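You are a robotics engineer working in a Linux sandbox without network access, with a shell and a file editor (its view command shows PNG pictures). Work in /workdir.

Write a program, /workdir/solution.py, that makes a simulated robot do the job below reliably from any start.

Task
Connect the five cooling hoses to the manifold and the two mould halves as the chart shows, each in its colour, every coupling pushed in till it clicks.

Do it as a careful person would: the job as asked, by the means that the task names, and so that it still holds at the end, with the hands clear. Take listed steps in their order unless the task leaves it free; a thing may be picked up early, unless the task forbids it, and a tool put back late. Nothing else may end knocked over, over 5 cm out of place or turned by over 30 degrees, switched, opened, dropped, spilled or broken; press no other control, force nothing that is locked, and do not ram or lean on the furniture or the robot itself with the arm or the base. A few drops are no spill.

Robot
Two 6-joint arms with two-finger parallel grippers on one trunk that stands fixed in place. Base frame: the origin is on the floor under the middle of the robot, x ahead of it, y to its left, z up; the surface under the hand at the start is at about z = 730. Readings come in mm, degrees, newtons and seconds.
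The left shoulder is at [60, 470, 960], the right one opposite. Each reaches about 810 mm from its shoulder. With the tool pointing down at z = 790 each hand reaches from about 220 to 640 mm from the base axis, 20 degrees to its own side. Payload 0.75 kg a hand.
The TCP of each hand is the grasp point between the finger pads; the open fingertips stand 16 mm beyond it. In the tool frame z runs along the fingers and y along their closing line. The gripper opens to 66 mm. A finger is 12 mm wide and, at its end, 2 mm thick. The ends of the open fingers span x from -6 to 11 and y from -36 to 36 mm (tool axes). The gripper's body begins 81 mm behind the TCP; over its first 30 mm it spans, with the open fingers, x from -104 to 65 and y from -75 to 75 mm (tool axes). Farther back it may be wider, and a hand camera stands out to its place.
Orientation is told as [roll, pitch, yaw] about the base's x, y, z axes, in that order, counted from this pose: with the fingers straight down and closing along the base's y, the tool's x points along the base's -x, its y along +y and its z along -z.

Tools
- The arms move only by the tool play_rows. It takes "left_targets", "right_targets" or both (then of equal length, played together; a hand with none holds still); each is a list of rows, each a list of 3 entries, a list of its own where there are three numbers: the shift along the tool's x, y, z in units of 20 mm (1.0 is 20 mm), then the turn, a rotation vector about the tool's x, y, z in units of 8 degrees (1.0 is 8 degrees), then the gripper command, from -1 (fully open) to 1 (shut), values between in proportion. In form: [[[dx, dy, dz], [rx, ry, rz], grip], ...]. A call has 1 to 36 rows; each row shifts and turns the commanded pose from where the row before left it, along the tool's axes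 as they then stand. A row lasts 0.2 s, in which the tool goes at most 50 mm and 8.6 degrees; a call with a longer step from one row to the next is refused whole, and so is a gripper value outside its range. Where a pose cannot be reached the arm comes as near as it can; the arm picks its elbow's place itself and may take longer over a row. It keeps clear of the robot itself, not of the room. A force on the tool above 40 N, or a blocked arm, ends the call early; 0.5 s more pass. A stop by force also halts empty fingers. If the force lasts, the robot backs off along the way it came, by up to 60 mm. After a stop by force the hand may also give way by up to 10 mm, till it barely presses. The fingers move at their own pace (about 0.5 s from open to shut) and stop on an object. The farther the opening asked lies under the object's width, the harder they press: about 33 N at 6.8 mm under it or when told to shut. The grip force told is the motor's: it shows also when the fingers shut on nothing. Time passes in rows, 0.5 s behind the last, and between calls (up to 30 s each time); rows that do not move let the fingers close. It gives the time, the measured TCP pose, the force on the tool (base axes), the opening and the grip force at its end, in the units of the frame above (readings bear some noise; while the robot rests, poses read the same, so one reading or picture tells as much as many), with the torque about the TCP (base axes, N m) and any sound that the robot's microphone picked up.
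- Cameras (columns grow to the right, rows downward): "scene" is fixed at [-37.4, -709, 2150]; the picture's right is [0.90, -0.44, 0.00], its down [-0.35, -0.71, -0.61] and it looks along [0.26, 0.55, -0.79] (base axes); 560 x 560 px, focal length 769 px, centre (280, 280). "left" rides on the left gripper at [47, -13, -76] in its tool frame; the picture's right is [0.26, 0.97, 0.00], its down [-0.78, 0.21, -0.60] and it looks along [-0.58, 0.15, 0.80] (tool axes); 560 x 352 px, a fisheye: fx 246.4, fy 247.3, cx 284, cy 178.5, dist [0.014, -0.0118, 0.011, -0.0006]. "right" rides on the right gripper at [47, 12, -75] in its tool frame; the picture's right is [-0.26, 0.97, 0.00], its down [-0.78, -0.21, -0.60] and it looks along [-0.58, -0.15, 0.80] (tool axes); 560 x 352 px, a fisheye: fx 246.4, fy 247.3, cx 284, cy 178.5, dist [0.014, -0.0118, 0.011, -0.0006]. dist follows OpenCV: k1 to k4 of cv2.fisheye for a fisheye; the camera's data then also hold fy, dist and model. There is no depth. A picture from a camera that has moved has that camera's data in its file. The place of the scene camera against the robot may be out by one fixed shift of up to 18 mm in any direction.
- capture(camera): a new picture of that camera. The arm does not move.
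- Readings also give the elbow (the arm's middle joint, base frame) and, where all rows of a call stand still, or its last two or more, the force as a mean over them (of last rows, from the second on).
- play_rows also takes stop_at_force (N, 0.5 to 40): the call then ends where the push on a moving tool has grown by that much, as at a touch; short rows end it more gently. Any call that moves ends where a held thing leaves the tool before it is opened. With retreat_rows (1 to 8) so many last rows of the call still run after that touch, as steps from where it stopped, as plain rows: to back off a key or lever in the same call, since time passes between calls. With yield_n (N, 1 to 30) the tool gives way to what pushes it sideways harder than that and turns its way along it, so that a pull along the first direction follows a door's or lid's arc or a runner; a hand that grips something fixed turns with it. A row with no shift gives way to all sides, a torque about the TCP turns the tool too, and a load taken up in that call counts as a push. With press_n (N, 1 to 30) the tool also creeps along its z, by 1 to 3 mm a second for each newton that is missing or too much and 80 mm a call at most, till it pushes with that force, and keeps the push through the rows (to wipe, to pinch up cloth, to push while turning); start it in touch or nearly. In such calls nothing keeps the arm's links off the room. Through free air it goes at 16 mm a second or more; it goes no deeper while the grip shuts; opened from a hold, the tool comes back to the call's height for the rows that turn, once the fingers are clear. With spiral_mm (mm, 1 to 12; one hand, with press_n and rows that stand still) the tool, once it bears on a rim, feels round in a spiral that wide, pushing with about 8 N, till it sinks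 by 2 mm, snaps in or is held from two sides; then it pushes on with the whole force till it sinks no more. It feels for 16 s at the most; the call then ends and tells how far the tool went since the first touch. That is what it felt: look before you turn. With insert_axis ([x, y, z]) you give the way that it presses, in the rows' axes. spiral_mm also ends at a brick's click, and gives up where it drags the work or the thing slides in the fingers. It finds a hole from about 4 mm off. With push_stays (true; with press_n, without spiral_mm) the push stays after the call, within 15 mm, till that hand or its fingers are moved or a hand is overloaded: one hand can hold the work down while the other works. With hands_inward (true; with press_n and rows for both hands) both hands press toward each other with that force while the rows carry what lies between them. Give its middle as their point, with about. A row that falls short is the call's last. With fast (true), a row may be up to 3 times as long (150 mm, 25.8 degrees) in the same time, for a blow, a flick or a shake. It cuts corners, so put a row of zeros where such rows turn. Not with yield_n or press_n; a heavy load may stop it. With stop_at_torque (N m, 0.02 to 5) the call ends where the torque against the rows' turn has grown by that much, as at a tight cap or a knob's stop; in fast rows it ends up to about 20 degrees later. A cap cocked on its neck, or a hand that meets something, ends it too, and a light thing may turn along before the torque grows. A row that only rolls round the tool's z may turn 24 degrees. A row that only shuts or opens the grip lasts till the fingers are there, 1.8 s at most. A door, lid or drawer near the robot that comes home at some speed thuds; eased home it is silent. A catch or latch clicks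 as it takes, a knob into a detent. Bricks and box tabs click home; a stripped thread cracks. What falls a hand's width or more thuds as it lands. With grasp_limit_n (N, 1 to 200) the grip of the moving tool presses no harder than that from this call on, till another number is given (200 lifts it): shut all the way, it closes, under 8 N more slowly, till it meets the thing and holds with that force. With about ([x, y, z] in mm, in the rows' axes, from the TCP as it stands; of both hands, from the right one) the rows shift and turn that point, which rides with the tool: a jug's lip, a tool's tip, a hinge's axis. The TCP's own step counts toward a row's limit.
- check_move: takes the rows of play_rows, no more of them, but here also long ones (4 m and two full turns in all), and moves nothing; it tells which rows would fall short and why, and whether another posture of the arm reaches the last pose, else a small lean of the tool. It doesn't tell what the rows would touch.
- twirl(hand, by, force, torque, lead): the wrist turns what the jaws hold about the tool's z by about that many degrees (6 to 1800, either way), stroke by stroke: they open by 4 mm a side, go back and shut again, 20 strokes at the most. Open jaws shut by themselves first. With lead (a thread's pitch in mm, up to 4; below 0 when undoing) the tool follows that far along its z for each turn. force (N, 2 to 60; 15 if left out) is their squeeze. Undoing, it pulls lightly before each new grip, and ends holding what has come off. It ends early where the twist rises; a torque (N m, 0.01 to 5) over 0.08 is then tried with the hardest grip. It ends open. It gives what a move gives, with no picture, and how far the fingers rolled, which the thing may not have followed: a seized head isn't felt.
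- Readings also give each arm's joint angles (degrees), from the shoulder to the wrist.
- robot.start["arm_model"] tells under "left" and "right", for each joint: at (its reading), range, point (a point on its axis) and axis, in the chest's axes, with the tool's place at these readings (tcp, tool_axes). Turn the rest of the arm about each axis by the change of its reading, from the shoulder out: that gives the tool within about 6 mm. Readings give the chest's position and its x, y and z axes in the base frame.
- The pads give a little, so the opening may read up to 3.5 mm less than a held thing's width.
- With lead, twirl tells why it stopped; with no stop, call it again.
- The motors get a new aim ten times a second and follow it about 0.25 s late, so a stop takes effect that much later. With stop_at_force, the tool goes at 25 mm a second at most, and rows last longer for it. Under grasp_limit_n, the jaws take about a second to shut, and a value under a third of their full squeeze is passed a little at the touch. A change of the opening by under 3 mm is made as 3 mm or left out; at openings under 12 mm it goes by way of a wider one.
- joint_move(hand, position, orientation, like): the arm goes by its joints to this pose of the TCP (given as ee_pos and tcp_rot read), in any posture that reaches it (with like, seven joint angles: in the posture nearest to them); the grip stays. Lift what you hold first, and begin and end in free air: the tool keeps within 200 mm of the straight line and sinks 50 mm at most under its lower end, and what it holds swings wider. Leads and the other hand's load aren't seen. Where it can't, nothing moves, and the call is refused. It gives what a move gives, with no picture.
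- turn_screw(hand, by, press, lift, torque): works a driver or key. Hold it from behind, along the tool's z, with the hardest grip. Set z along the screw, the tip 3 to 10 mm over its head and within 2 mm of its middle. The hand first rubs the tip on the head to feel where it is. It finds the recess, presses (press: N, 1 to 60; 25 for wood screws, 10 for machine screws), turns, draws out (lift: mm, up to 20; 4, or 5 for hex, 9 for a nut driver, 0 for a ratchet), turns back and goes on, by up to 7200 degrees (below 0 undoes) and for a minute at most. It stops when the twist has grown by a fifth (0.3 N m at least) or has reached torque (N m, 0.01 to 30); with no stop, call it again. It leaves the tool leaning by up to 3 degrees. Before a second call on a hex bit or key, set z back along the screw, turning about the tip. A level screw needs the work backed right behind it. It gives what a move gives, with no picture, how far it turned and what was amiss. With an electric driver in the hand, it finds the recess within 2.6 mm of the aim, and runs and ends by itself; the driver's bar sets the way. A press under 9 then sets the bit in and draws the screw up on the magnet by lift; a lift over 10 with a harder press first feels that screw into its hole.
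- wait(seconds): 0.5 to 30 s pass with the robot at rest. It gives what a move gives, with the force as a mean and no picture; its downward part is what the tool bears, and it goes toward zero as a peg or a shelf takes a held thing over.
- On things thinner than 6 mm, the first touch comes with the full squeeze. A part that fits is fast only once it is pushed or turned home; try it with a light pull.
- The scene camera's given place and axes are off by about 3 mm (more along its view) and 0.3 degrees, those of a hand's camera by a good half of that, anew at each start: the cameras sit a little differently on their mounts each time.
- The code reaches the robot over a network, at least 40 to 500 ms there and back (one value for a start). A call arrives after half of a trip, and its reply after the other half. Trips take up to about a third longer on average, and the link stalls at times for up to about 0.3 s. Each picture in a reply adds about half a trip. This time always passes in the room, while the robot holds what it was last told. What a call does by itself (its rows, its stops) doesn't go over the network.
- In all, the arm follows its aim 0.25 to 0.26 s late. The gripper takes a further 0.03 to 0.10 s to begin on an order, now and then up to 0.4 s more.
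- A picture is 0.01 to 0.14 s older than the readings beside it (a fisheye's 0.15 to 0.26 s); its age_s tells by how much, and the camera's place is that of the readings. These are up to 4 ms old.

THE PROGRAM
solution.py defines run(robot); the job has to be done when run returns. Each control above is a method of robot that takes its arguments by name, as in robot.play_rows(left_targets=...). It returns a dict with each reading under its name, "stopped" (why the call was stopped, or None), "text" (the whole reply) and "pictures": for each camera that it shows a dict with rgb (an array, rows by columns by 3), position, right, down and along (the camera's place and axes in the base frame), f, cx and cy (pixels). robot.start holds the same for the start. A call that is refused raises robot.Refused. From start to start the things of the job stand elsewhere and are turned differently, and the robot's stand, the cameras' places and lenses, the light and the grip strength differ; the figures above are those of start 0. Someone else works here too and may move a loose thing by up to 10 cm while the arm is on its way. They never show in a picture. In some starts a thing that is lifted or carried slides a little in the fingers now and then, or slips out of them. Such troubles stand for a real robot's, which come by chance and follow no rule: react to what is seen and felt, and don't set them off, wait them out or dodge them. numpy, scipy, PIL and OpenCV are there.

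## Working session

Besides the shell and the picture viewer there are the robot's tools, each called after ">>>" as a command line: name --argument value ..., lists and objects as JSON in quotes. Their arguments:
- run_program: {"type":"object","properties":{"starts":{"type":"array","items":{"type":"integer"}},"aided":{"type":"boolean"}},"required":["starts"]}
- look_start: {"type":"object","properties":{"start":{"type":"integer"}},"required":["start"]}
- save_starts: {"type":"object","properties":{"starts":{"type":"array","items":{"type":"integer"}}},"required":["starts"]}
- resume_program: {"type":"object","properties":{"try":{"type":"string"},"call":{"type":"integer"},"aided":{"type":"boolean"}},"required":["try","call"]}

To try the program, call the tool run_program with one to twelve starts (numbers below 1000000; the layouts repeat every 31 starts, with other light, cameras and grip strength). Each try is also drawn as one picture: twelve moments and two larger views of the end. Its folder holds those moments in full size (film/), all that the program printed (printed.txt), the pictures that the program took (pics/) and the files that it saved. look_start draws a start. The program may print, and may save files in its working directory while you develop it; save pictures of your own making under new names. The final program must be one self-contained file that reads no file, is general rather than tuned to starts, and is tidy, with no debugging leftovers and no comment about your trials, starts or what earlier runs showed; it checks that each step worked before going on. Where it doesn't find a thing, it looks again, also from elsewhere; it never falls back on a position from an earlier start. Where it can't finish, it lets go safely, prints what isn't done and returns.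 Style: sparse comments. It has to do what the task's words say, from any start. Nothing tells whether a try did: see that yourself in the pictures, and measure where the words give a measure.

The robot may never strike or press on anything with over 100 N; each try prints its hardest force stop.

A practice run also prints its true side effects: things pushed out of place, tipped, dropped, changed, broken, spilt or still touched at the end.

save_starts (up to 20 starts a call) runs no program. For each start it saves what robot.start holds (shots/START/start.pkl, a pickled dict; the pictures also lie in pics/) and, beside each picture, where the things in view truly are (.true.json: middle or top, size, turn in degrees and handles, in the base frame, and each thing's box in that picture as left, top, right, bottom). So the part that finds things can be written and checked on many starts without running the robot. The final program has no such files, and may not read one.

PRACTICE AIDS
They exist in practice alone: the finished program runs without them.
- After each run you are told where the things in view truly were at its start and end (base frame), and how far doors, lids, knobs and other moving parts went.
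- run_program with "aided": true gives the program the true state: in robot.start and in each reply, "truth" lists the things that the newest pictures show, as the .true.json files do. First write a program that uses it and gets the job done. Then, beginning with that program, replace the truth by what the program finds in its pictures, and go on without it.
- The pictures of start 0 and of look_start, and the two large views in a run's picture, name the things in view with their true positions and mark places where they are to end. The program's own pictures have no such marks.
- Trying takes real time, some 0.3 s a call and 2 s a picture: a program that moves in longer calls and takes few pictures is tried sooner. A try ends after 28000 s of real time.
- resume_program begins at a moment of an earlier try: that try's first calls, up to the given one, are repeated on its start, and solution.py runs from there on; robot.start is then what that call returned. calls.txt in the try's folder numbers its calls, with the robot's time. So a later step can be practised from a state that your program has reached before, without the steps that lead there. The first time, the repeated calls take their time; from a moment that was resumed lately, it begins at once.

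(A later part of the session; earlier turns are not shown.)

View /workdir/v/b.png

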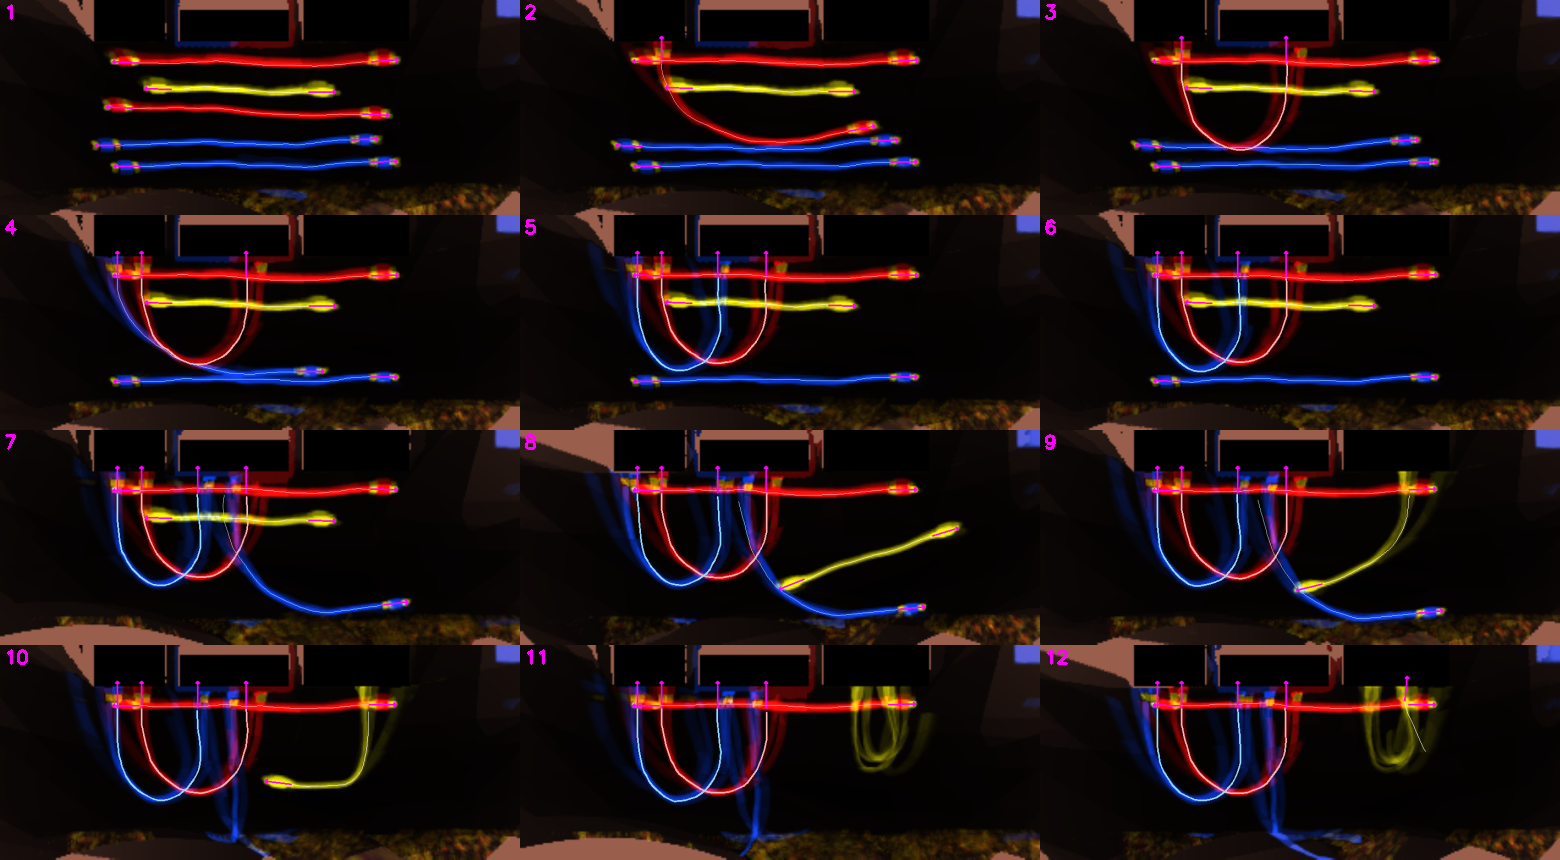

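View /workdir/v/a.png

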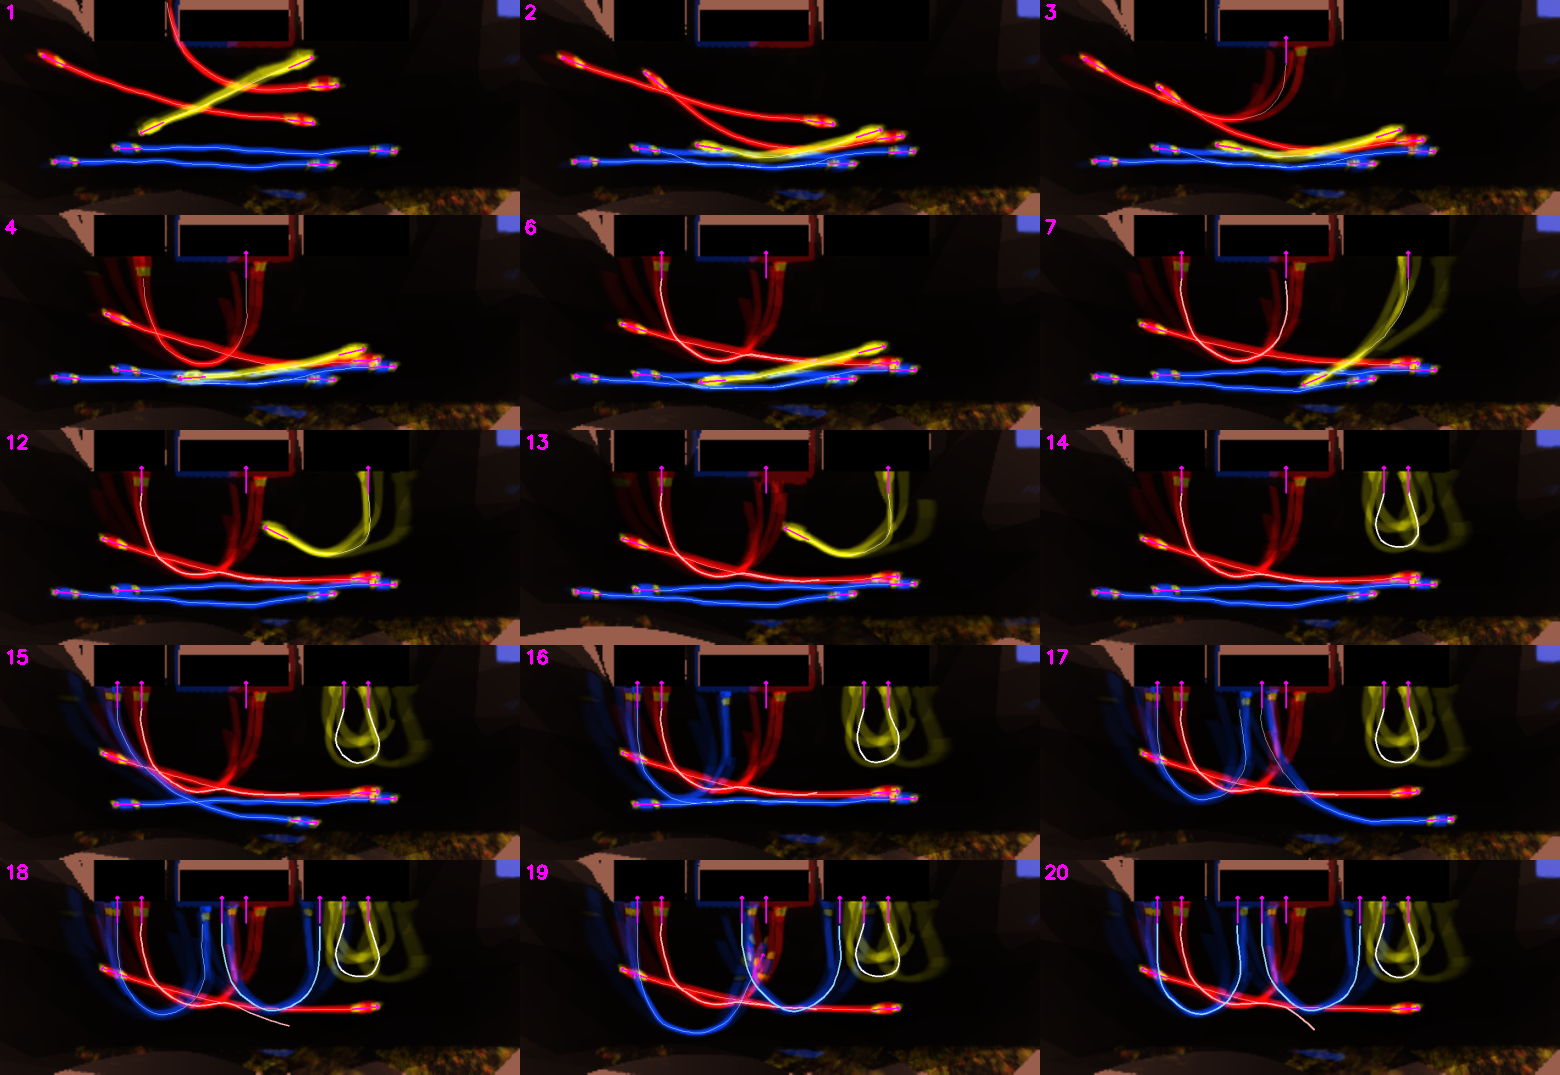

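```bash
cd /workdir && ls && wc -l src/*.py && cat mk.sh && cat src/a_geo.py src/b_view.py
```

```text
__pycache__
dev.py
ed.py
mk.sh
mkres.py
mont.py
old
pics
res.py
runs
sh.sh
shots
solution.py
src
st.py
start0
t1.py
t2.py
t3.py
t4.py
t5.py
t6.py
t7.py
t8.py
t9.py
tops.py
v
  190 src/a_geo.py
  119 src/b_view.py
  127 src/c_cal.py
  146 src/d_arm.py
  266 src/e_see.py
  255 src/f_plan.py
  196 src/g_act.py
  128 src/h_job.py
   63 src/y_log.py
   34 src/z_e1.py
   23 src/z_e2.py
   31 src/z_e3.py
   36 src/z_e4.py
   12 src/z_h.py
    7 src/z_run.py
   15 src/z_t1.py
   25 src/z_t2.py
 1673 total
cd /workdir; cat src/[a-w]_*.py src/y_log.py $1 > solution.py; python3 -m py_compile solution.py
"""Connects the five cooling hoses of the cup mould as its chart shows.

Lengths are in mm. Unless told otherwise, places are in the mould's frame: the origin is on the
table under socket A, x runs into the sockets, y to the left along their row and z up.
"""
from contextlib import suppress
from dataclasses import dataclass, replace
from itertools import combinations, islice, product

import cv2
import numpy as np
from scipy import ndimage as ndi
from scipy.spatial import cKDTree
from scipy.spatial.transform import Rotation

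SIDES = ('left', 'right')
AHEAD, LEFT, UP = np.eye(3)
TOOL_DOWN = np.diag([-1., 1., -1.])
JOINTS = [0, 1, 3, 4, 5, 6]
TABLE_HEIGHT = 730.

CHART = (('blue', 'A', '1'), ('red', 'B', '3'), ('blue', '2', 'C'), ('red', '4', 'F'), ('yellow', 'D', 'E'))
COLOURS = ('red', 'blue', 'yellow')
BRASS = COLOURS.index('yellow')
HOSE_LENGTH = {'red': 420., 'blue': 420., 'yellow': 250.}
HOSE_RADIUS = 4.
SLEEVE_RADIUS = 8.
HALF_COUPLING = 24.
SEATED = 14.

SOCKET_HEIGHT = 46.
RING_RADIUS = 10.
SOCKETS = {name: np.array([0., -along, SOCKET_HEIGHT])
           for name, along in zip('AB1234CDEF', (0, 44, 146, 190, 234, 278, 368, 412, 456, 500))}
SOCKET_PAINT = ['grey'] * 2 + ['blue'] * 2 + ['red'] * 2 + ['grey'] * 4
BLOCKS = (('grey', (1, -87, 0), (106, 43, 86)), ('blue', (1, -212, 0), (60, -113, 86)),
          ('red', (1, -311, 0), (60, -212, 86)), ('grey', (1, -530, 0), (106, -338, 86)),
          ('grey', (35, -500, 86), (100, -368, 122)))
KEEP_OUT = (((-300, -1000, 0), (300, -685, 55)), ((135, -700, 0), (300, 100, 400)))
ROBOT_STAND = (-500, -1000, 0), (175, 1000, 838)
TABLE_TOP = (-255, -660), (0, 165)
LAY_DOWN = (-225, -600), (-60, 110)
TRAVEL_HEIGHT = 175.
CARRY_HEIGHT = 85.

# Poses of the left and the right hand: x, y, z, yaw, pitch, roll.
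PARKED = {'left': np.array([-220, 110, 215, 0, 0, 0.]), 'right': np.array([-220, -800, 215, 0, 0, 0.])}
SURVEY_STOPS = np.array([[(-237, -125, 185, -20, 10, 10), (-238, -470, 185, 32, 27, 0)],
                         [(-96, -20, 185, -5, -25, -15), (-236, -378, 185, 0, 27, 5)],
                         [(-60, -105, 185, -10, 0, -18), (-95, -475, 185, -5, -25, 20)],
                         [(-238, -190, 185, -20, 20, 0), (-104, -570, 185, 20, -26, 0)]], float)

# Sections of a finger: tool z, half width along x, inner and outer face beyond the half opening.
FINGER = np.array([(20, 6, 0, 2), (0, 13, 1, 7), (-20, 19, 2, 15), (-35, 24, 3, 21),
                   (-50, 27, 4, 24), (-62, 22, 4, 24), (-77, 21, 4, 24)], float)
FINGER_TIP = FINGER[0, 0]
HELD_POINT = np.array([0., 0., 14.])


# ---------------------------------------------------------------- geometry

def norm(v):
    return np.linalg.norm(v, axis=-1)


def unit(v):
    return v / (norm(v)[..., None] + 1e-12)


def cross(a, b):
    return np.stack([a[..., 1] * b[..., 2] - a[..., 2] * b[..., 1],
                     a[..., 2] * b[..., 0] - a[..., 0] * b[..., 2],
                     a[..., 0] * b[..., 1] - a[..., 1] * b[..., 0]], -1)


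def rot(w):
    return cv2.Rodrigues(np.asarray(w, float))[0]


def rotvec(R):
    return Rotation.from_matrix(R).as_rotvec()


def heading(yaw, rise=0.):
    yaw, rise = np.broadcast_arrays(np.radians(yaw), np.radians(rise))
    return np.stack([np.cos(yaw) * np.cos(rise), np.sin(yaw) * np.cos(rise), np.sin(rise)], -1)


def yaw_of(v):
    return np.degrees(np.arctan2(v[..., 1], v[..., 0]))


def rise_of(v):
    return np.degrees(np.arcsin(np.clip(unit(v)[..., 2], -1, 1)))


def wrap(degrees):
    return (degrees + 180) % 360 - 180


def ramp(v, low, high):
    return np.clip((v - low) / (high - low), 0, 1)


def box_distance(points, low, high):
    outside = np.maximum(np.subtract(low, points), points - np.asarray(high))
    return norm(np.maximum(outside, 0)) + np.minimum(outside.max(-1), 0)


def block_distance(points):
    return np.min([box_distance(points, low, high) for _, low, high in BLOCKS], 0)


def finger_points(opening, sections=FINGER):
    """Outline points in the tool frame, by finger and section."""
    return np.array([[[(x, side * (opening / 2 + y), z) for x in np.linspace(-half, half, 5) for y in (inner, outer)]
                      for z, half, inner, outer in sections] for side in (-1, 1)])


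def tool_frame(pose):
    """The TCP's place and axes for a pose: x, y, z of the held point, then yaw, pitch and roll."""
    yaw, pitch, roll = np.radians(pose[3:])
    R = rot(UP * yaw) @ rot(AHEAD * roll) @ rot(-LEFT * pitch) @ TOOL_DOWN
    return pose[:3] - R @ HELD_POINT, R


def pose_of(p, R):
    yaw, roll, nod = Rotation.from_matrix(R @ TOOL_DOWN).as_euler('ZXY', degrees=True)
    return np.r_[p + R @ HELD_POINT, yaw, -nod, roll]


def moved(pose, shift):
    return pose + np.r_[shift, 0, 0, 0]


class Chain:
    """Kinematics of one arm in the base frame, from the robot's own description."""

    def __init__(self, model, chest):
        self.at = np.radians(np.array(model['at'])[JOINTS])
        self.limits = np.radians(np.array(model['range'])[JOINTS].T + [[4], [-4]])
        self.points = np.array(model['point'])[JOINTS] + chest
        self.axes = unit(np.array(model['axis'])[JOINTS])
        self.p = np.array(model['tcp']) + chest
        self.R = Rotation.from_matrix(np.array(model['tool_axes']).T).as_matrix()
        self.shoulder, elbow, wrist = self.points[[1, 2, 4]]
        self.links = norm(elbow - self.shoulder), norm(wrist - elbow)
        self.wrist = (wrist - self.p) @ self.R
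        self.arm_at = self._arm_angles(wrist - self.shoulder)
        basis = np.array([self.axes[3], self.axes[4], cross(self.axes[3], self.axes[4])]).T
        self.basis = Rotation.from_matrix(basis).as_matrix()
        self.wrist_at = np.arctan2(-self.axes[5] @ self.basis[:, 2], self.axes[5] @ self.basis[:, 0])

    def frames(self, q):
        R, t, axes, points = np.eye(3), np.zeros(3), [], []
        for a, c, turn in zip(self.axes, self.points, q - self.at):
            axes.append(R @ a)
            points.append(R @ c + t)
            Ri = rot(a * turn)
            t = t + R @ (c - Ri @ c)
            R = R @ Ri
        return R @ self.p + t, R @ self.R, np.array(axes), np.array(points)

    def fk(self, q):
        return self.frames(q)[:2]

    def _arm_angles(self, d):
        upper, fore = self.links
        reach = np.clip(norm(d), 100, upper + fore - 3)
        lift = np.arctan2(d[2], np.hypot(*d[:2])) + np.arccos((upper ** 2 + reach ** 2 - fore ** 2) / (2 * upper * reach))
        bend = np.arccos((reach ** 2 - upper ** 2 - fore ** 2) / (2 * upper * fore))
        return np.array([np.arctan2(d[1], d[0]) * self.axes[0, 2], -lift, bend])

    def spare_reach(self, p, R):
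        return sum(self.links) - norm(p + R @ self.wrist - self.shoulder)

    def ik(self, p, R, like=None):
        """Joints for a pose, or as near as the arm reaches, with the wrist nearest to like."""
        turns = self._arm_angles(p + R @ self.wrist - self.shoulder) - self.arm_at
        upper = rot(self.axes[0] * turns[0]) @ rot(self.axes[1] * (turns[1] + turns[2]))
        M = self.basis.T @ upper.T @ R @ self.R.T @ self.basis @ rot(LEFT * self.wrist_at)
        wrist = np.array([np.arctan2(M[1, 0], -M[2, 0]), np.arccos(np.clip(M[0, 0], -1, 1)), np.arctan2(M[0, 1], M[0, 2])])
        both = self.at[3:] + [wrist, wrist * [1, -1, 1] + [np.pi, 0, np.pi]] - LEFT * self.wrist_at
        near = np.zeros(3) if like is None else like[3:]
        both = near + (both - near + np.pi) % (2 * np.pi) - np.pi
        return np.r_[self.at[:3] + turns, both[np.abs(both - near)[:, 0].argmin()]]

    def within_limits(self, q):
        return bool(np.all((self.limits[0] <= q) & (q <= self.limits[1])))


# ---------------------------------------------------------------- pictures

class View:
    """A hand camera's picture, its colour maps and where it was taken."""

    def __init__(self, data, tool, opening):
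        self.f = np.array([data['f'], data.get('fy', data['f'])], float)
        self.c = np.array([data['cx'], data['cy']], float)
        self.k = data['dist']
        axes = Rotation.from_matrix(np.array([data['right'], data['down'], data['along']]).T).as_matrix()
        self.mount = (data['position'] - tool[0]) @ tool[1], tool[1].T @ axes
        self.p, self.R = self.mount
        height, width = data['rgb'].shape[:2]
        self.grid = np.dstack(np.meshgrid(np.arange(width), np.arange(height)))
        self.free = self._free_of_fingers(opening)
        self._colour_maps(data['rgb'])

    def _bend(self, t):
        t2, k = t * t, self.k
        return 1 + t2 * (k[0] + t2 * (k[1] + t2 * (k[2] + t2 * k[3])))

    def pixels(self, Q):
        r = np.hypot(Q[..., 0], Q[..., 1]) + 1e-9
        t = np.minimum(np.arctan2(r, Q[..., 2]), 1.6)
        return Q[..., :2] * (t * self._bend(t) / r)[..., None] * self.f + self.c

    def project(self, points):
        return self.pixels((points - self.p) @ self.R)

    def rays(self, uv):
        x = (uv - self.c) / self.f
        t = r = norm(x) + 1e-9
        for _ in range(3):
            t = r / self._bend(t)
        return np.concatenate([x * (np.sin(t) / r)[..., None], np.cos(t)[..., None]], -1) @ self.R.T

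    def on_level(self, uv, height):
        d = self.rays(uv)
        return self.p + d * ((height - self.p[2]) / np.minimum(d[..., 2:], -1e-3))

    def _free_of_fingers(self, opening):
        hidden = (norm((self.grid - self.c) / self.f) > 1.09).astype(np.uint8)
        for finger in np.round(self.project(finger_points(opening))).astype(np.int32):
            for a, b in zip(finger, finger[1:]):
                cv2.fillConvexPoly(hidden, cv2.convexHull(np.vstack([a, b])), 1)
        return cv2.dilate(hidden, cv2.getStructuringElement(cv2.MORPH_ELLIPSE, (11, 11))) == 0

    def _colour_maps(self, rgb):
        """How red, blue and yellow each pixel is, with the greys balanced. Brass counts as yellow."""
        image = cv2.GaussianBlur(rgb.astype(np.float32), (0, 0), .6)
        some = image[::3, ::3][self.free[::3, ::3]]
        grey = some[(some.max(1) < 245) & (some.min(1) > 50) & (some.min(1) > .72 * some.max(1))]
        if len(grey) > 200:
            image *= 1 / np.median(grey / grey.mean(1, keepdims=True), 0)
        r, g, b = cv2.split(image)
        self.light = np.maximum(np.maximum(r, g), b)
        scale = self.light + 25
        hue = (g - b) / np.maximum(r - b, 8)
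        warm = ramp((r - b) / scale, .1, .42) * ramp(hue, 1.7, 1.3)
        golden = ramp(hue, .25, .5)
        blue = ramp((b - r) / scale, .12, .42) * ramp((b - g) / scale, 0, .1)
        maps = np.dstack([warm * (1 - golden), blue, warm * golden])
        filled = cv2.morphologyEx(maps, cv2.MORPH_CLOSE, cv2.getStructuringElement(cv2.MORPH_ELLIPSE, (9, 9)))
        self.maps = np.where(rgb.max(2, keepdims=True) > 245, filled, maps)
        self.gold = (np.minimum(r, g) - b) / scale

    def mind_blocks(self):
        """Notes how far off the blocks are at each pixel, and how well each colour can be told there."""
        steps = 1 / (self.rays(self.grid[::2, ::2]) + 1e-9)
        depth, painted = np.full(steps.shape[:2], 2000.), np.zeros(steps.shape)
        for paint, low, high in BLOCKS:
            a, b = (low - self.p) * steps, (high - self.p) * steps
            near, far = np.minimum(a, b).max(-1), np.maximum(a, b).min(-1)
            hit = (0 < near) & (near < np.minimum(far, depth))
            depth[hit], painted[hit] = near[hit], [paint == colour for colour in COLOURS]
        size = self.light.shape[::-1]
        self.depth = cv2.resize(cv2.erode(depth, np.ones((3, 3))).astype(np.float32), size)
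        painted = cv2.resize(cv2.dilate(painted, np.ones((7, 7))).astype(np.float32), size)
        self.plain = 1 - painted
        return self

    def rings(self):
        """Brass rings in the picture: middle, long diameter and the paint around them."""
        contours, tree = cv2.findContours((self.gold > .2).astype(np.uint8), cv2.RETR_CCOMP, cv2.CHAIN_APPROX_NONE)
        ellipses = [fitted_ellipse(c) for c in contours]
        found = []
        for ellipse, (_, _, _, parent) in zip(ellipses, tree[0] if contours else ()):
            if ellipse is None or (parent >= 0 and ellipses[parent] is not None):
                continue
            middle, axes = ellipse
            if parent >= 0:
                axes = axes * 1.9
            turns = heading(np.arange(0, 360, 30))[:, :2] @ axes
            inside, rim = sample(self.light, middle[None])[0], sample(self.light, middle + .75 * turns)
            if inside > .75 * np.percentile(rim, 70) or np.mean(sample(self.gold, middle + .75 * turns) > .12) < .7:
                continue
            red, blue = np.mean(sample(self.maps, middle + 1.45 * turns) > .5, 0)[:2]
            paint = 'grey' if max(red, blue) < .4 else 'red' if red > blue else 'blue'
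            found.append((middle, 2 * norm(axes).max(), paint))
        return found


def fitted_ellipse(contour):
    if len(contour) < 20:
        return None
    middle, (short, long), turn = cv2.fitEllipse(contour)
    if short < 3 or short < .35 * long or abs(cv2.contourArea(contour) / (np.pi * short * long / 4) - 1) > .06:
        return None
    return np.array(middle), heading([turn, turn + 90])[:, :2] * [[short / 2 + .4], [long / 2 + .4]]


def sample(image, uv):
    """Bilinear values of an image at pixels; zero outside it."""
    flat = uv.reshape(-1, 2).astype(np.float32)
    padded = np.pad(flat, ((0, -len(flat) % 256), (0, 0))).reshape(-1, 256, 2)
    values = cv2.remap(image, padded, None, cv2.INTER_LINEAR)
    return values.reshape(-1, *image.shape[2:])[:len(flat)].reshape(uv.shape[:-1] + image.shape[2:])
```

```bash
cd /workdir && cat src/c_cal.py src/d_arm.py
```

```text
# ---------------------------------------------------------------- where the arms truly are

class Calibration:
    """Kalman filter on the socket rings for the mould's place and each arm's errors.

    An arm has lasting joint offsets, offsets that fade as its posture changes, and a camera mount.
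    """
    LASTING = np.radians([1, 1, 1, 2.5, 2.5, 4])
    FADING = np.radians([.2, .3, .3, .4, .4, .5])
    MOUNT = np.r_[np.radians([.15] * 3), [1.2] * 3]
    RINGS = np.array(list(SOCKETS.values()))

    def __init__(self, chains):
        self.chains = chains
        self.x = np.zeros(40)
        self.x[2] = TABLE_HEIGHT
        self.P = np.diag(np.r_[60, 60, 4, np.radians(4), np.tile(np.r_[self.LASTING, self.FADING, self.MOUNT], 2)] ** 2)
        self.found = False
        self.seen_at = {side: chains[side].at for side in SIDES}
        self.sightings = dict.fromkeys(SIDES, 0)

    @staticmethod
    def part(side, which):
        first = 4 + 18 * SIDES.index(side) + 6 * which
        return np.arange(first, first + 6)

    def kept(self, side, q):
        return np.exp(-np.abs(q - self.seen_at[side]).max() / np.radians(20))

    def offsets(self, side, q, x=None):
        x = self.x if x is None else x
        return x[self.part(side, 0)] + x[self.part(side, 1)] * self.kept(side, q)

    def to_base(self, p, R):
        turn = rot(UP * self.x[3])
        return p @ turn.T + self.x[:3], turn @ R

    def tool(self, side, q, x=None):
        x = self.x if x is None else x
        p, R = self.chains[side].fk(q + self.offsets(side, q, x))
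        turn = rot(UP * x[3])
        return (p - x[:3]) @ turn, turn.T @ R

    def place(self, view, side, q, x=None):
        x = self.x if x is None else x
        p, R = view.tool = self.tool(side, q, x)
        mount = x[self.part(side, 2)]
        view.p, view.R = p + R @ (view.mount[0] + mount[3:]), R @ rot(mount[:3]) @ view.mount[1]
        return view

    def observe(self, view, side, q, taken):
        """Learns from the rings of the empty sockets in a picture and places it. Gives the sockets seen."""
        fading, keep = self.part(side, 1), .9 * self.kept(side, q)
        self.x[fading] *= keep
        self.P[fading] *= keep
        self.P[:, fading] *= keep
        self.P[fading, fading] += (1 - keep ** 2) * self.FADING ** 2
        self.seen_at[side] = q
        rings, pairs = view.rings(), {}
        if self.found or self._first_guess(self.place(view, side, q), rings):
            x = self.x
            for _ in range(4):
                pixels, H = self._linearise(view, side, q, x)
                pixels = pixels + H @ (self.x - x)
                pairs = self._match(view, rings, pixels, H, taken)
                if not pairs:
                    break
                H = H[list(pairs)].reshape(-1, len(x))
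                gain = self.P @ H.T @ np.linalg.inv(H @ self.P @ H.T + np.eye(len(H)) * .7 ** 2)
                x = self.x + gain @ np.ravel([rings[i][0] - pixels[j] for j, i in pairs.items()])
            if pairs:
                self.x, self.P = x, self.P - gain @ H @ self.P
                self.P = (self.P + self.P.T) / 2
                self.found = True
                self.sightings[side] += len(pairs) > 1
        self.place(view, side, q)
        return [list(SOCKETS)[j] for j in pairs]

    def _first_guess(self, view, rings):
        """Places the mould roughly by two rings on the same half of the manifold."""
        for a, b in combinations(rings, 2):
            if a[2] == b[2] != 'grey':
                p, q = view.on_level(np.array([a[0], b[0]]), SOCKET_HEIGHT)
                if abs(abs(p[1] - q[1]) - 44) < 14 and abs(p[0] - q[0]) < 20:
                    self.x[:2] += ((p + q) / 2 - self.RINGS[SOCKET_PAINT.index(a[2])] + 22 * LEFT)[:2]
                    return True
        return False

    def _linearise(self, view, side, q, x):
        H = np.zeros((len(self.RINGS), 2, len(x)))
        pixels = self.place(view, side, q, x).project(self.RINGS)
        for i in np.r_[0:4, self.part(side, 0), self.part(side, 2)]:
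            H[..., i] = (self.place(view, side, q, x + 1e-4 * np.eye(len(x))[i]).project(self.RINGS) - pixels) / 1e-4
        H[..., self.part(side, 1)] = H[..., self.part(side, 0)]
        self.place(view, side, q, x)
        return pixels, H

    def _match(self, view, rings, pixels, H, taken):
        """The jointly most likely pairing of sockets with rings, if it is clearly the best."""
        size = 2 * RING_RADIUS * view.f[0] / norm(self.RINGS - view.p)
        allowed = [(j, i) for j, socket in enumerate(SOCKETS) for i, ring in enumerate(rings)
                   if socket not in taken and ring[2] == SOCKET_PAINT[j] and .75 < ring[1] / size[j] < 1.45]
        H = H.reshape(-1, len(self.x))
        options = {}
        for seed in allowed:
            mean, cov = pixels.ravel().copy(), H @ self.P @ H.T + np.eye(len(H)) * .8 ** 2
            pairs, gain, left = {}, 0., [seed]
            while left:
                misses = [rings[i][0] - mean[2 * j:2 * j + 2] for j, i in left]
                spreads = [cov[2 * j:2 * j + 2, 2 * j:2 * j + 2] for j, _ in left]
                costs = [miss @ np.linalg.solve(S, miss) for miss, S in zip(misses, spreads)]
                n = int(np.argmin(costs))
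                if costs[n] > 20:
                    break
                j, pairs[left[n][0]] = left[n]
                gain += 11 - costs[n] / 2 - np.log(np.linalg.det(spreads[n])) / 2
                K = cov[:, 2 * j:2 * j + 2] @ np.linalg.inv(spreads[n])
                mean, cov = mean + K @ misses[n], cov - K @ cov[2 * j:2 * j + 2]
                left = [(j, i) for j, i in allowed if j not in pairs and i not in pairs.values()]
            options[frozenset(pairs.items())] = gain
        ranked = sorted(options, key=options.get, reverse=True)
        if not ranked or options[ranked[0]] < 5:
            return {}
        rivals = [options[other] for other in ranked[1:] if not other & ranked[0]]
        return {} if rivals and rivals[0] > options[ranked[0]] - 4 else dict(ranked[0])


# ---------------------------------------------------------------- moving the arms

class Setback(Exception):
    """A step did not work and has to be planned anew."""


class Arm:
    """One arm. Its aim leads the joints by their friction, their sag and any wanted push."""
    FRICTION = np.radians([.22, .52, .28, .06, .04, .08])
    STIFFNESS = np.array([100, 250, 230, 40, 130, 35.])

    def __init__(self, side, calibration, reply):
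        self.side, self.calibration, self.chain = side, calibration, calibration.chains[side]
        self.grip, self.laden, self.camera = -1., False, None
        self.read(reply)
        self.reset_aim()

    def read(self, reply):
        axes = Rotation.from_euler('xyz', reply[self.side + '_tcp_rot'], degrees=True).as_matrix() @ TOOL_DOWN
        self.told = np.array(reply[self.side + '_ee_pos'], float), axes
        coarse = np.radians(np.array(reply[self.side + '_joint angles'])[JOINTS])
        fine = self.chain.ik(*self.told, coarse)
        self.q = fine if np.abs(fine - coarse).max() < .005 else coarse
        self.opening = reply[self.side + '_gripper_width']
        self.force = np.array(reply[self.side + '_contact_force'])

    def reset_aim(self):
        self.aim, self.goal = self.q, self.q
        self.sag, self.lean = np.zeros(6), np.zeros(6)

    def pose(self):
        return pose_of(*self.calibration.tool(self.side, self.q))

    def joints(self, pose, like=None):
        """The joint readings at which the tool truly has this pose."""
        p, R = self.calibration.to_base(*tool_frame(pose))
        q = self.chain.ik(p, R, like)
        return q - self.calibration.offsets(self.side, q)

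    def spare_reach(self, pose):
        return self.chain.spare_reach(*self.calibration.to_base(*tool_frame(pose)))

    def path(self, poses, start=None, q=None, pace=18):
        """Joints along straight lines through the poses."""
        q = self.q if q is None else q
        if start is None:
            start = self.pose()
            start[3] = poses[0][3] + wrap(start[3] - poses[0][3])
        path = []
        for a, b in zip([start, *poses], poses):
            for t in np.linspace(0, 1, int(max(norm(b[:3] - a[:3]) / pace, np.abs(b - a)[3:].max() / 5)) + 2)[1:]:
                q = self.joints(a + t * (b - a), q)
                path.append(q)
        return path

    def give(self, force):
        """How far the joints yield to a force with which the held point pushes."""
        p, R, axes, points = self.chain.frames(self.q)
        return cross(axes, p + R @ HELD_POINT - points) @ force / 1000 / self.STIFFNESS

    def rows(self, path, force):
        rows, last, give = [], self.q, self.give(force)
        for q in path:
            self.goal = np.clip(q, *self.chain.limits)
            going = np.abs(self.goal - last) > np.radians(.04)
            self.lean = np.where(going, np.sign(self.goal - last), self.lean)
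            last = np.where(going, self.goal, last)
            rows += self._rows_to(self.goal + self.sag + self.lean * self.FRICTION + give)
        return rows

    def _rows_to(self, aim):
        (a, A), (b, B) = self.chain.fk(self.aim), self.chain.fk(aim)
        turn = np.degrees(rotvec(A.T @ B))
        if norm(b - a) > 42 or norm(turn) > 8 or np.abs(aim - self.aim).max() > np.radians(12):
            return self._rows_to((self.aim + aim) / 2) + self._rows_to(aim)
        self.aim = aim
        return [[((b - a) @ A / 20).tolist(), (turn / 8).tolist(), self.grip]]

    def still(self, count):
        return [[[0, 0, 0], [0, 0, 0], self.grip]] * count

    def learn_sag(self):
        self.sag = np.clip(self.aim - self.q - self.lean * self.FRICTION, -.15, .15)


class Rig:
    """The robot with both arms and their cameras."""

    def __init__(self, robot):
        self.robot = robot
        chest = np.array(robot.start['chest position'])
        self.calibration = Calibration({side: Chain(robot.start['arm_model'][side], chest) for side in SIDES})
        self.arms = [Arm(side, self.calibration, robot.start) for side in SIDES]
        self.clicked = False
        self.plugged = set()

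    def other(self, arm):
        return self.arms[arm is self.arms[0]]

    def _send(self, rows):
        length = max(map(len, rows.values()))
        rows = {arm.side + '_targets': own + arm.still(length - len(own)) for arm, own in rows.items()}
        for first in range(0, length, 36):
            try:
                reply = self.robot.play_rows(**{name: own[first:first + 36] for name, own in rows.items()})
                stopped = reply['stopped']
            except self.robot.Refused as refusal:
                reply, stopped = self.robot.wait(seconds=.5), str(refusal)
            self.clicked |= any(sound in str(reply.get('heard')) for sound in ('snap', 'click'))
            for arm in self.arms:
                arm.read(reply)
                if stopped and arm.side + '_targets' in rows:
                    arm.reset_aim()
            if stopped:
                raise Setback(stopped)

    def play(self, paths, force=np.zeros(3), free=True, rest=1):
        """Plays paths of joints for one arm or both; free says that nothing is being touched."""
        self._send({arm: arm.rows(path, force) + arm.still(rest) for arm, path in paths.items()})
        for arm in paths if free else ():
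            arm.learn_sag()

    def move(self, arm, *poses, pace=18, **how):
        self.play({arm: arm.path(poses, pace=pace)}, **how)

    def swing(self, poses):
        """Takes hands to poses by the joints' shortest way, high over the table."""
        self.play({arm: list(np.linspace(arm.q, arm.joints(pose), 3)[1:]) for arm, pose in poses.items()}, rest=2)

    def settle(self, arm, pose, within=1., tries=3):
        for _ in range(tries):
            if norm(arm.pose()[:3] - pose[:3]) < within:
                return
            self.move(arm, pose)

    def jaws(self, arm, opening):
        arm.grip = float(np.clip(1 - opening / 33, -1, 1))
        self._send({arm: arm.still(1)})

    def look(self, arm, *taken):
        view = View(self.robot.capture(camera=arm.side)['pictures'][arm.side], arm.told, arm.opening)
        arm.camera = view.mount[0]
        view.sockets = self.calibration.observe(view, arm.side, arm.q, self.plugged | set(taken))
        return view.mind_blocks()
```

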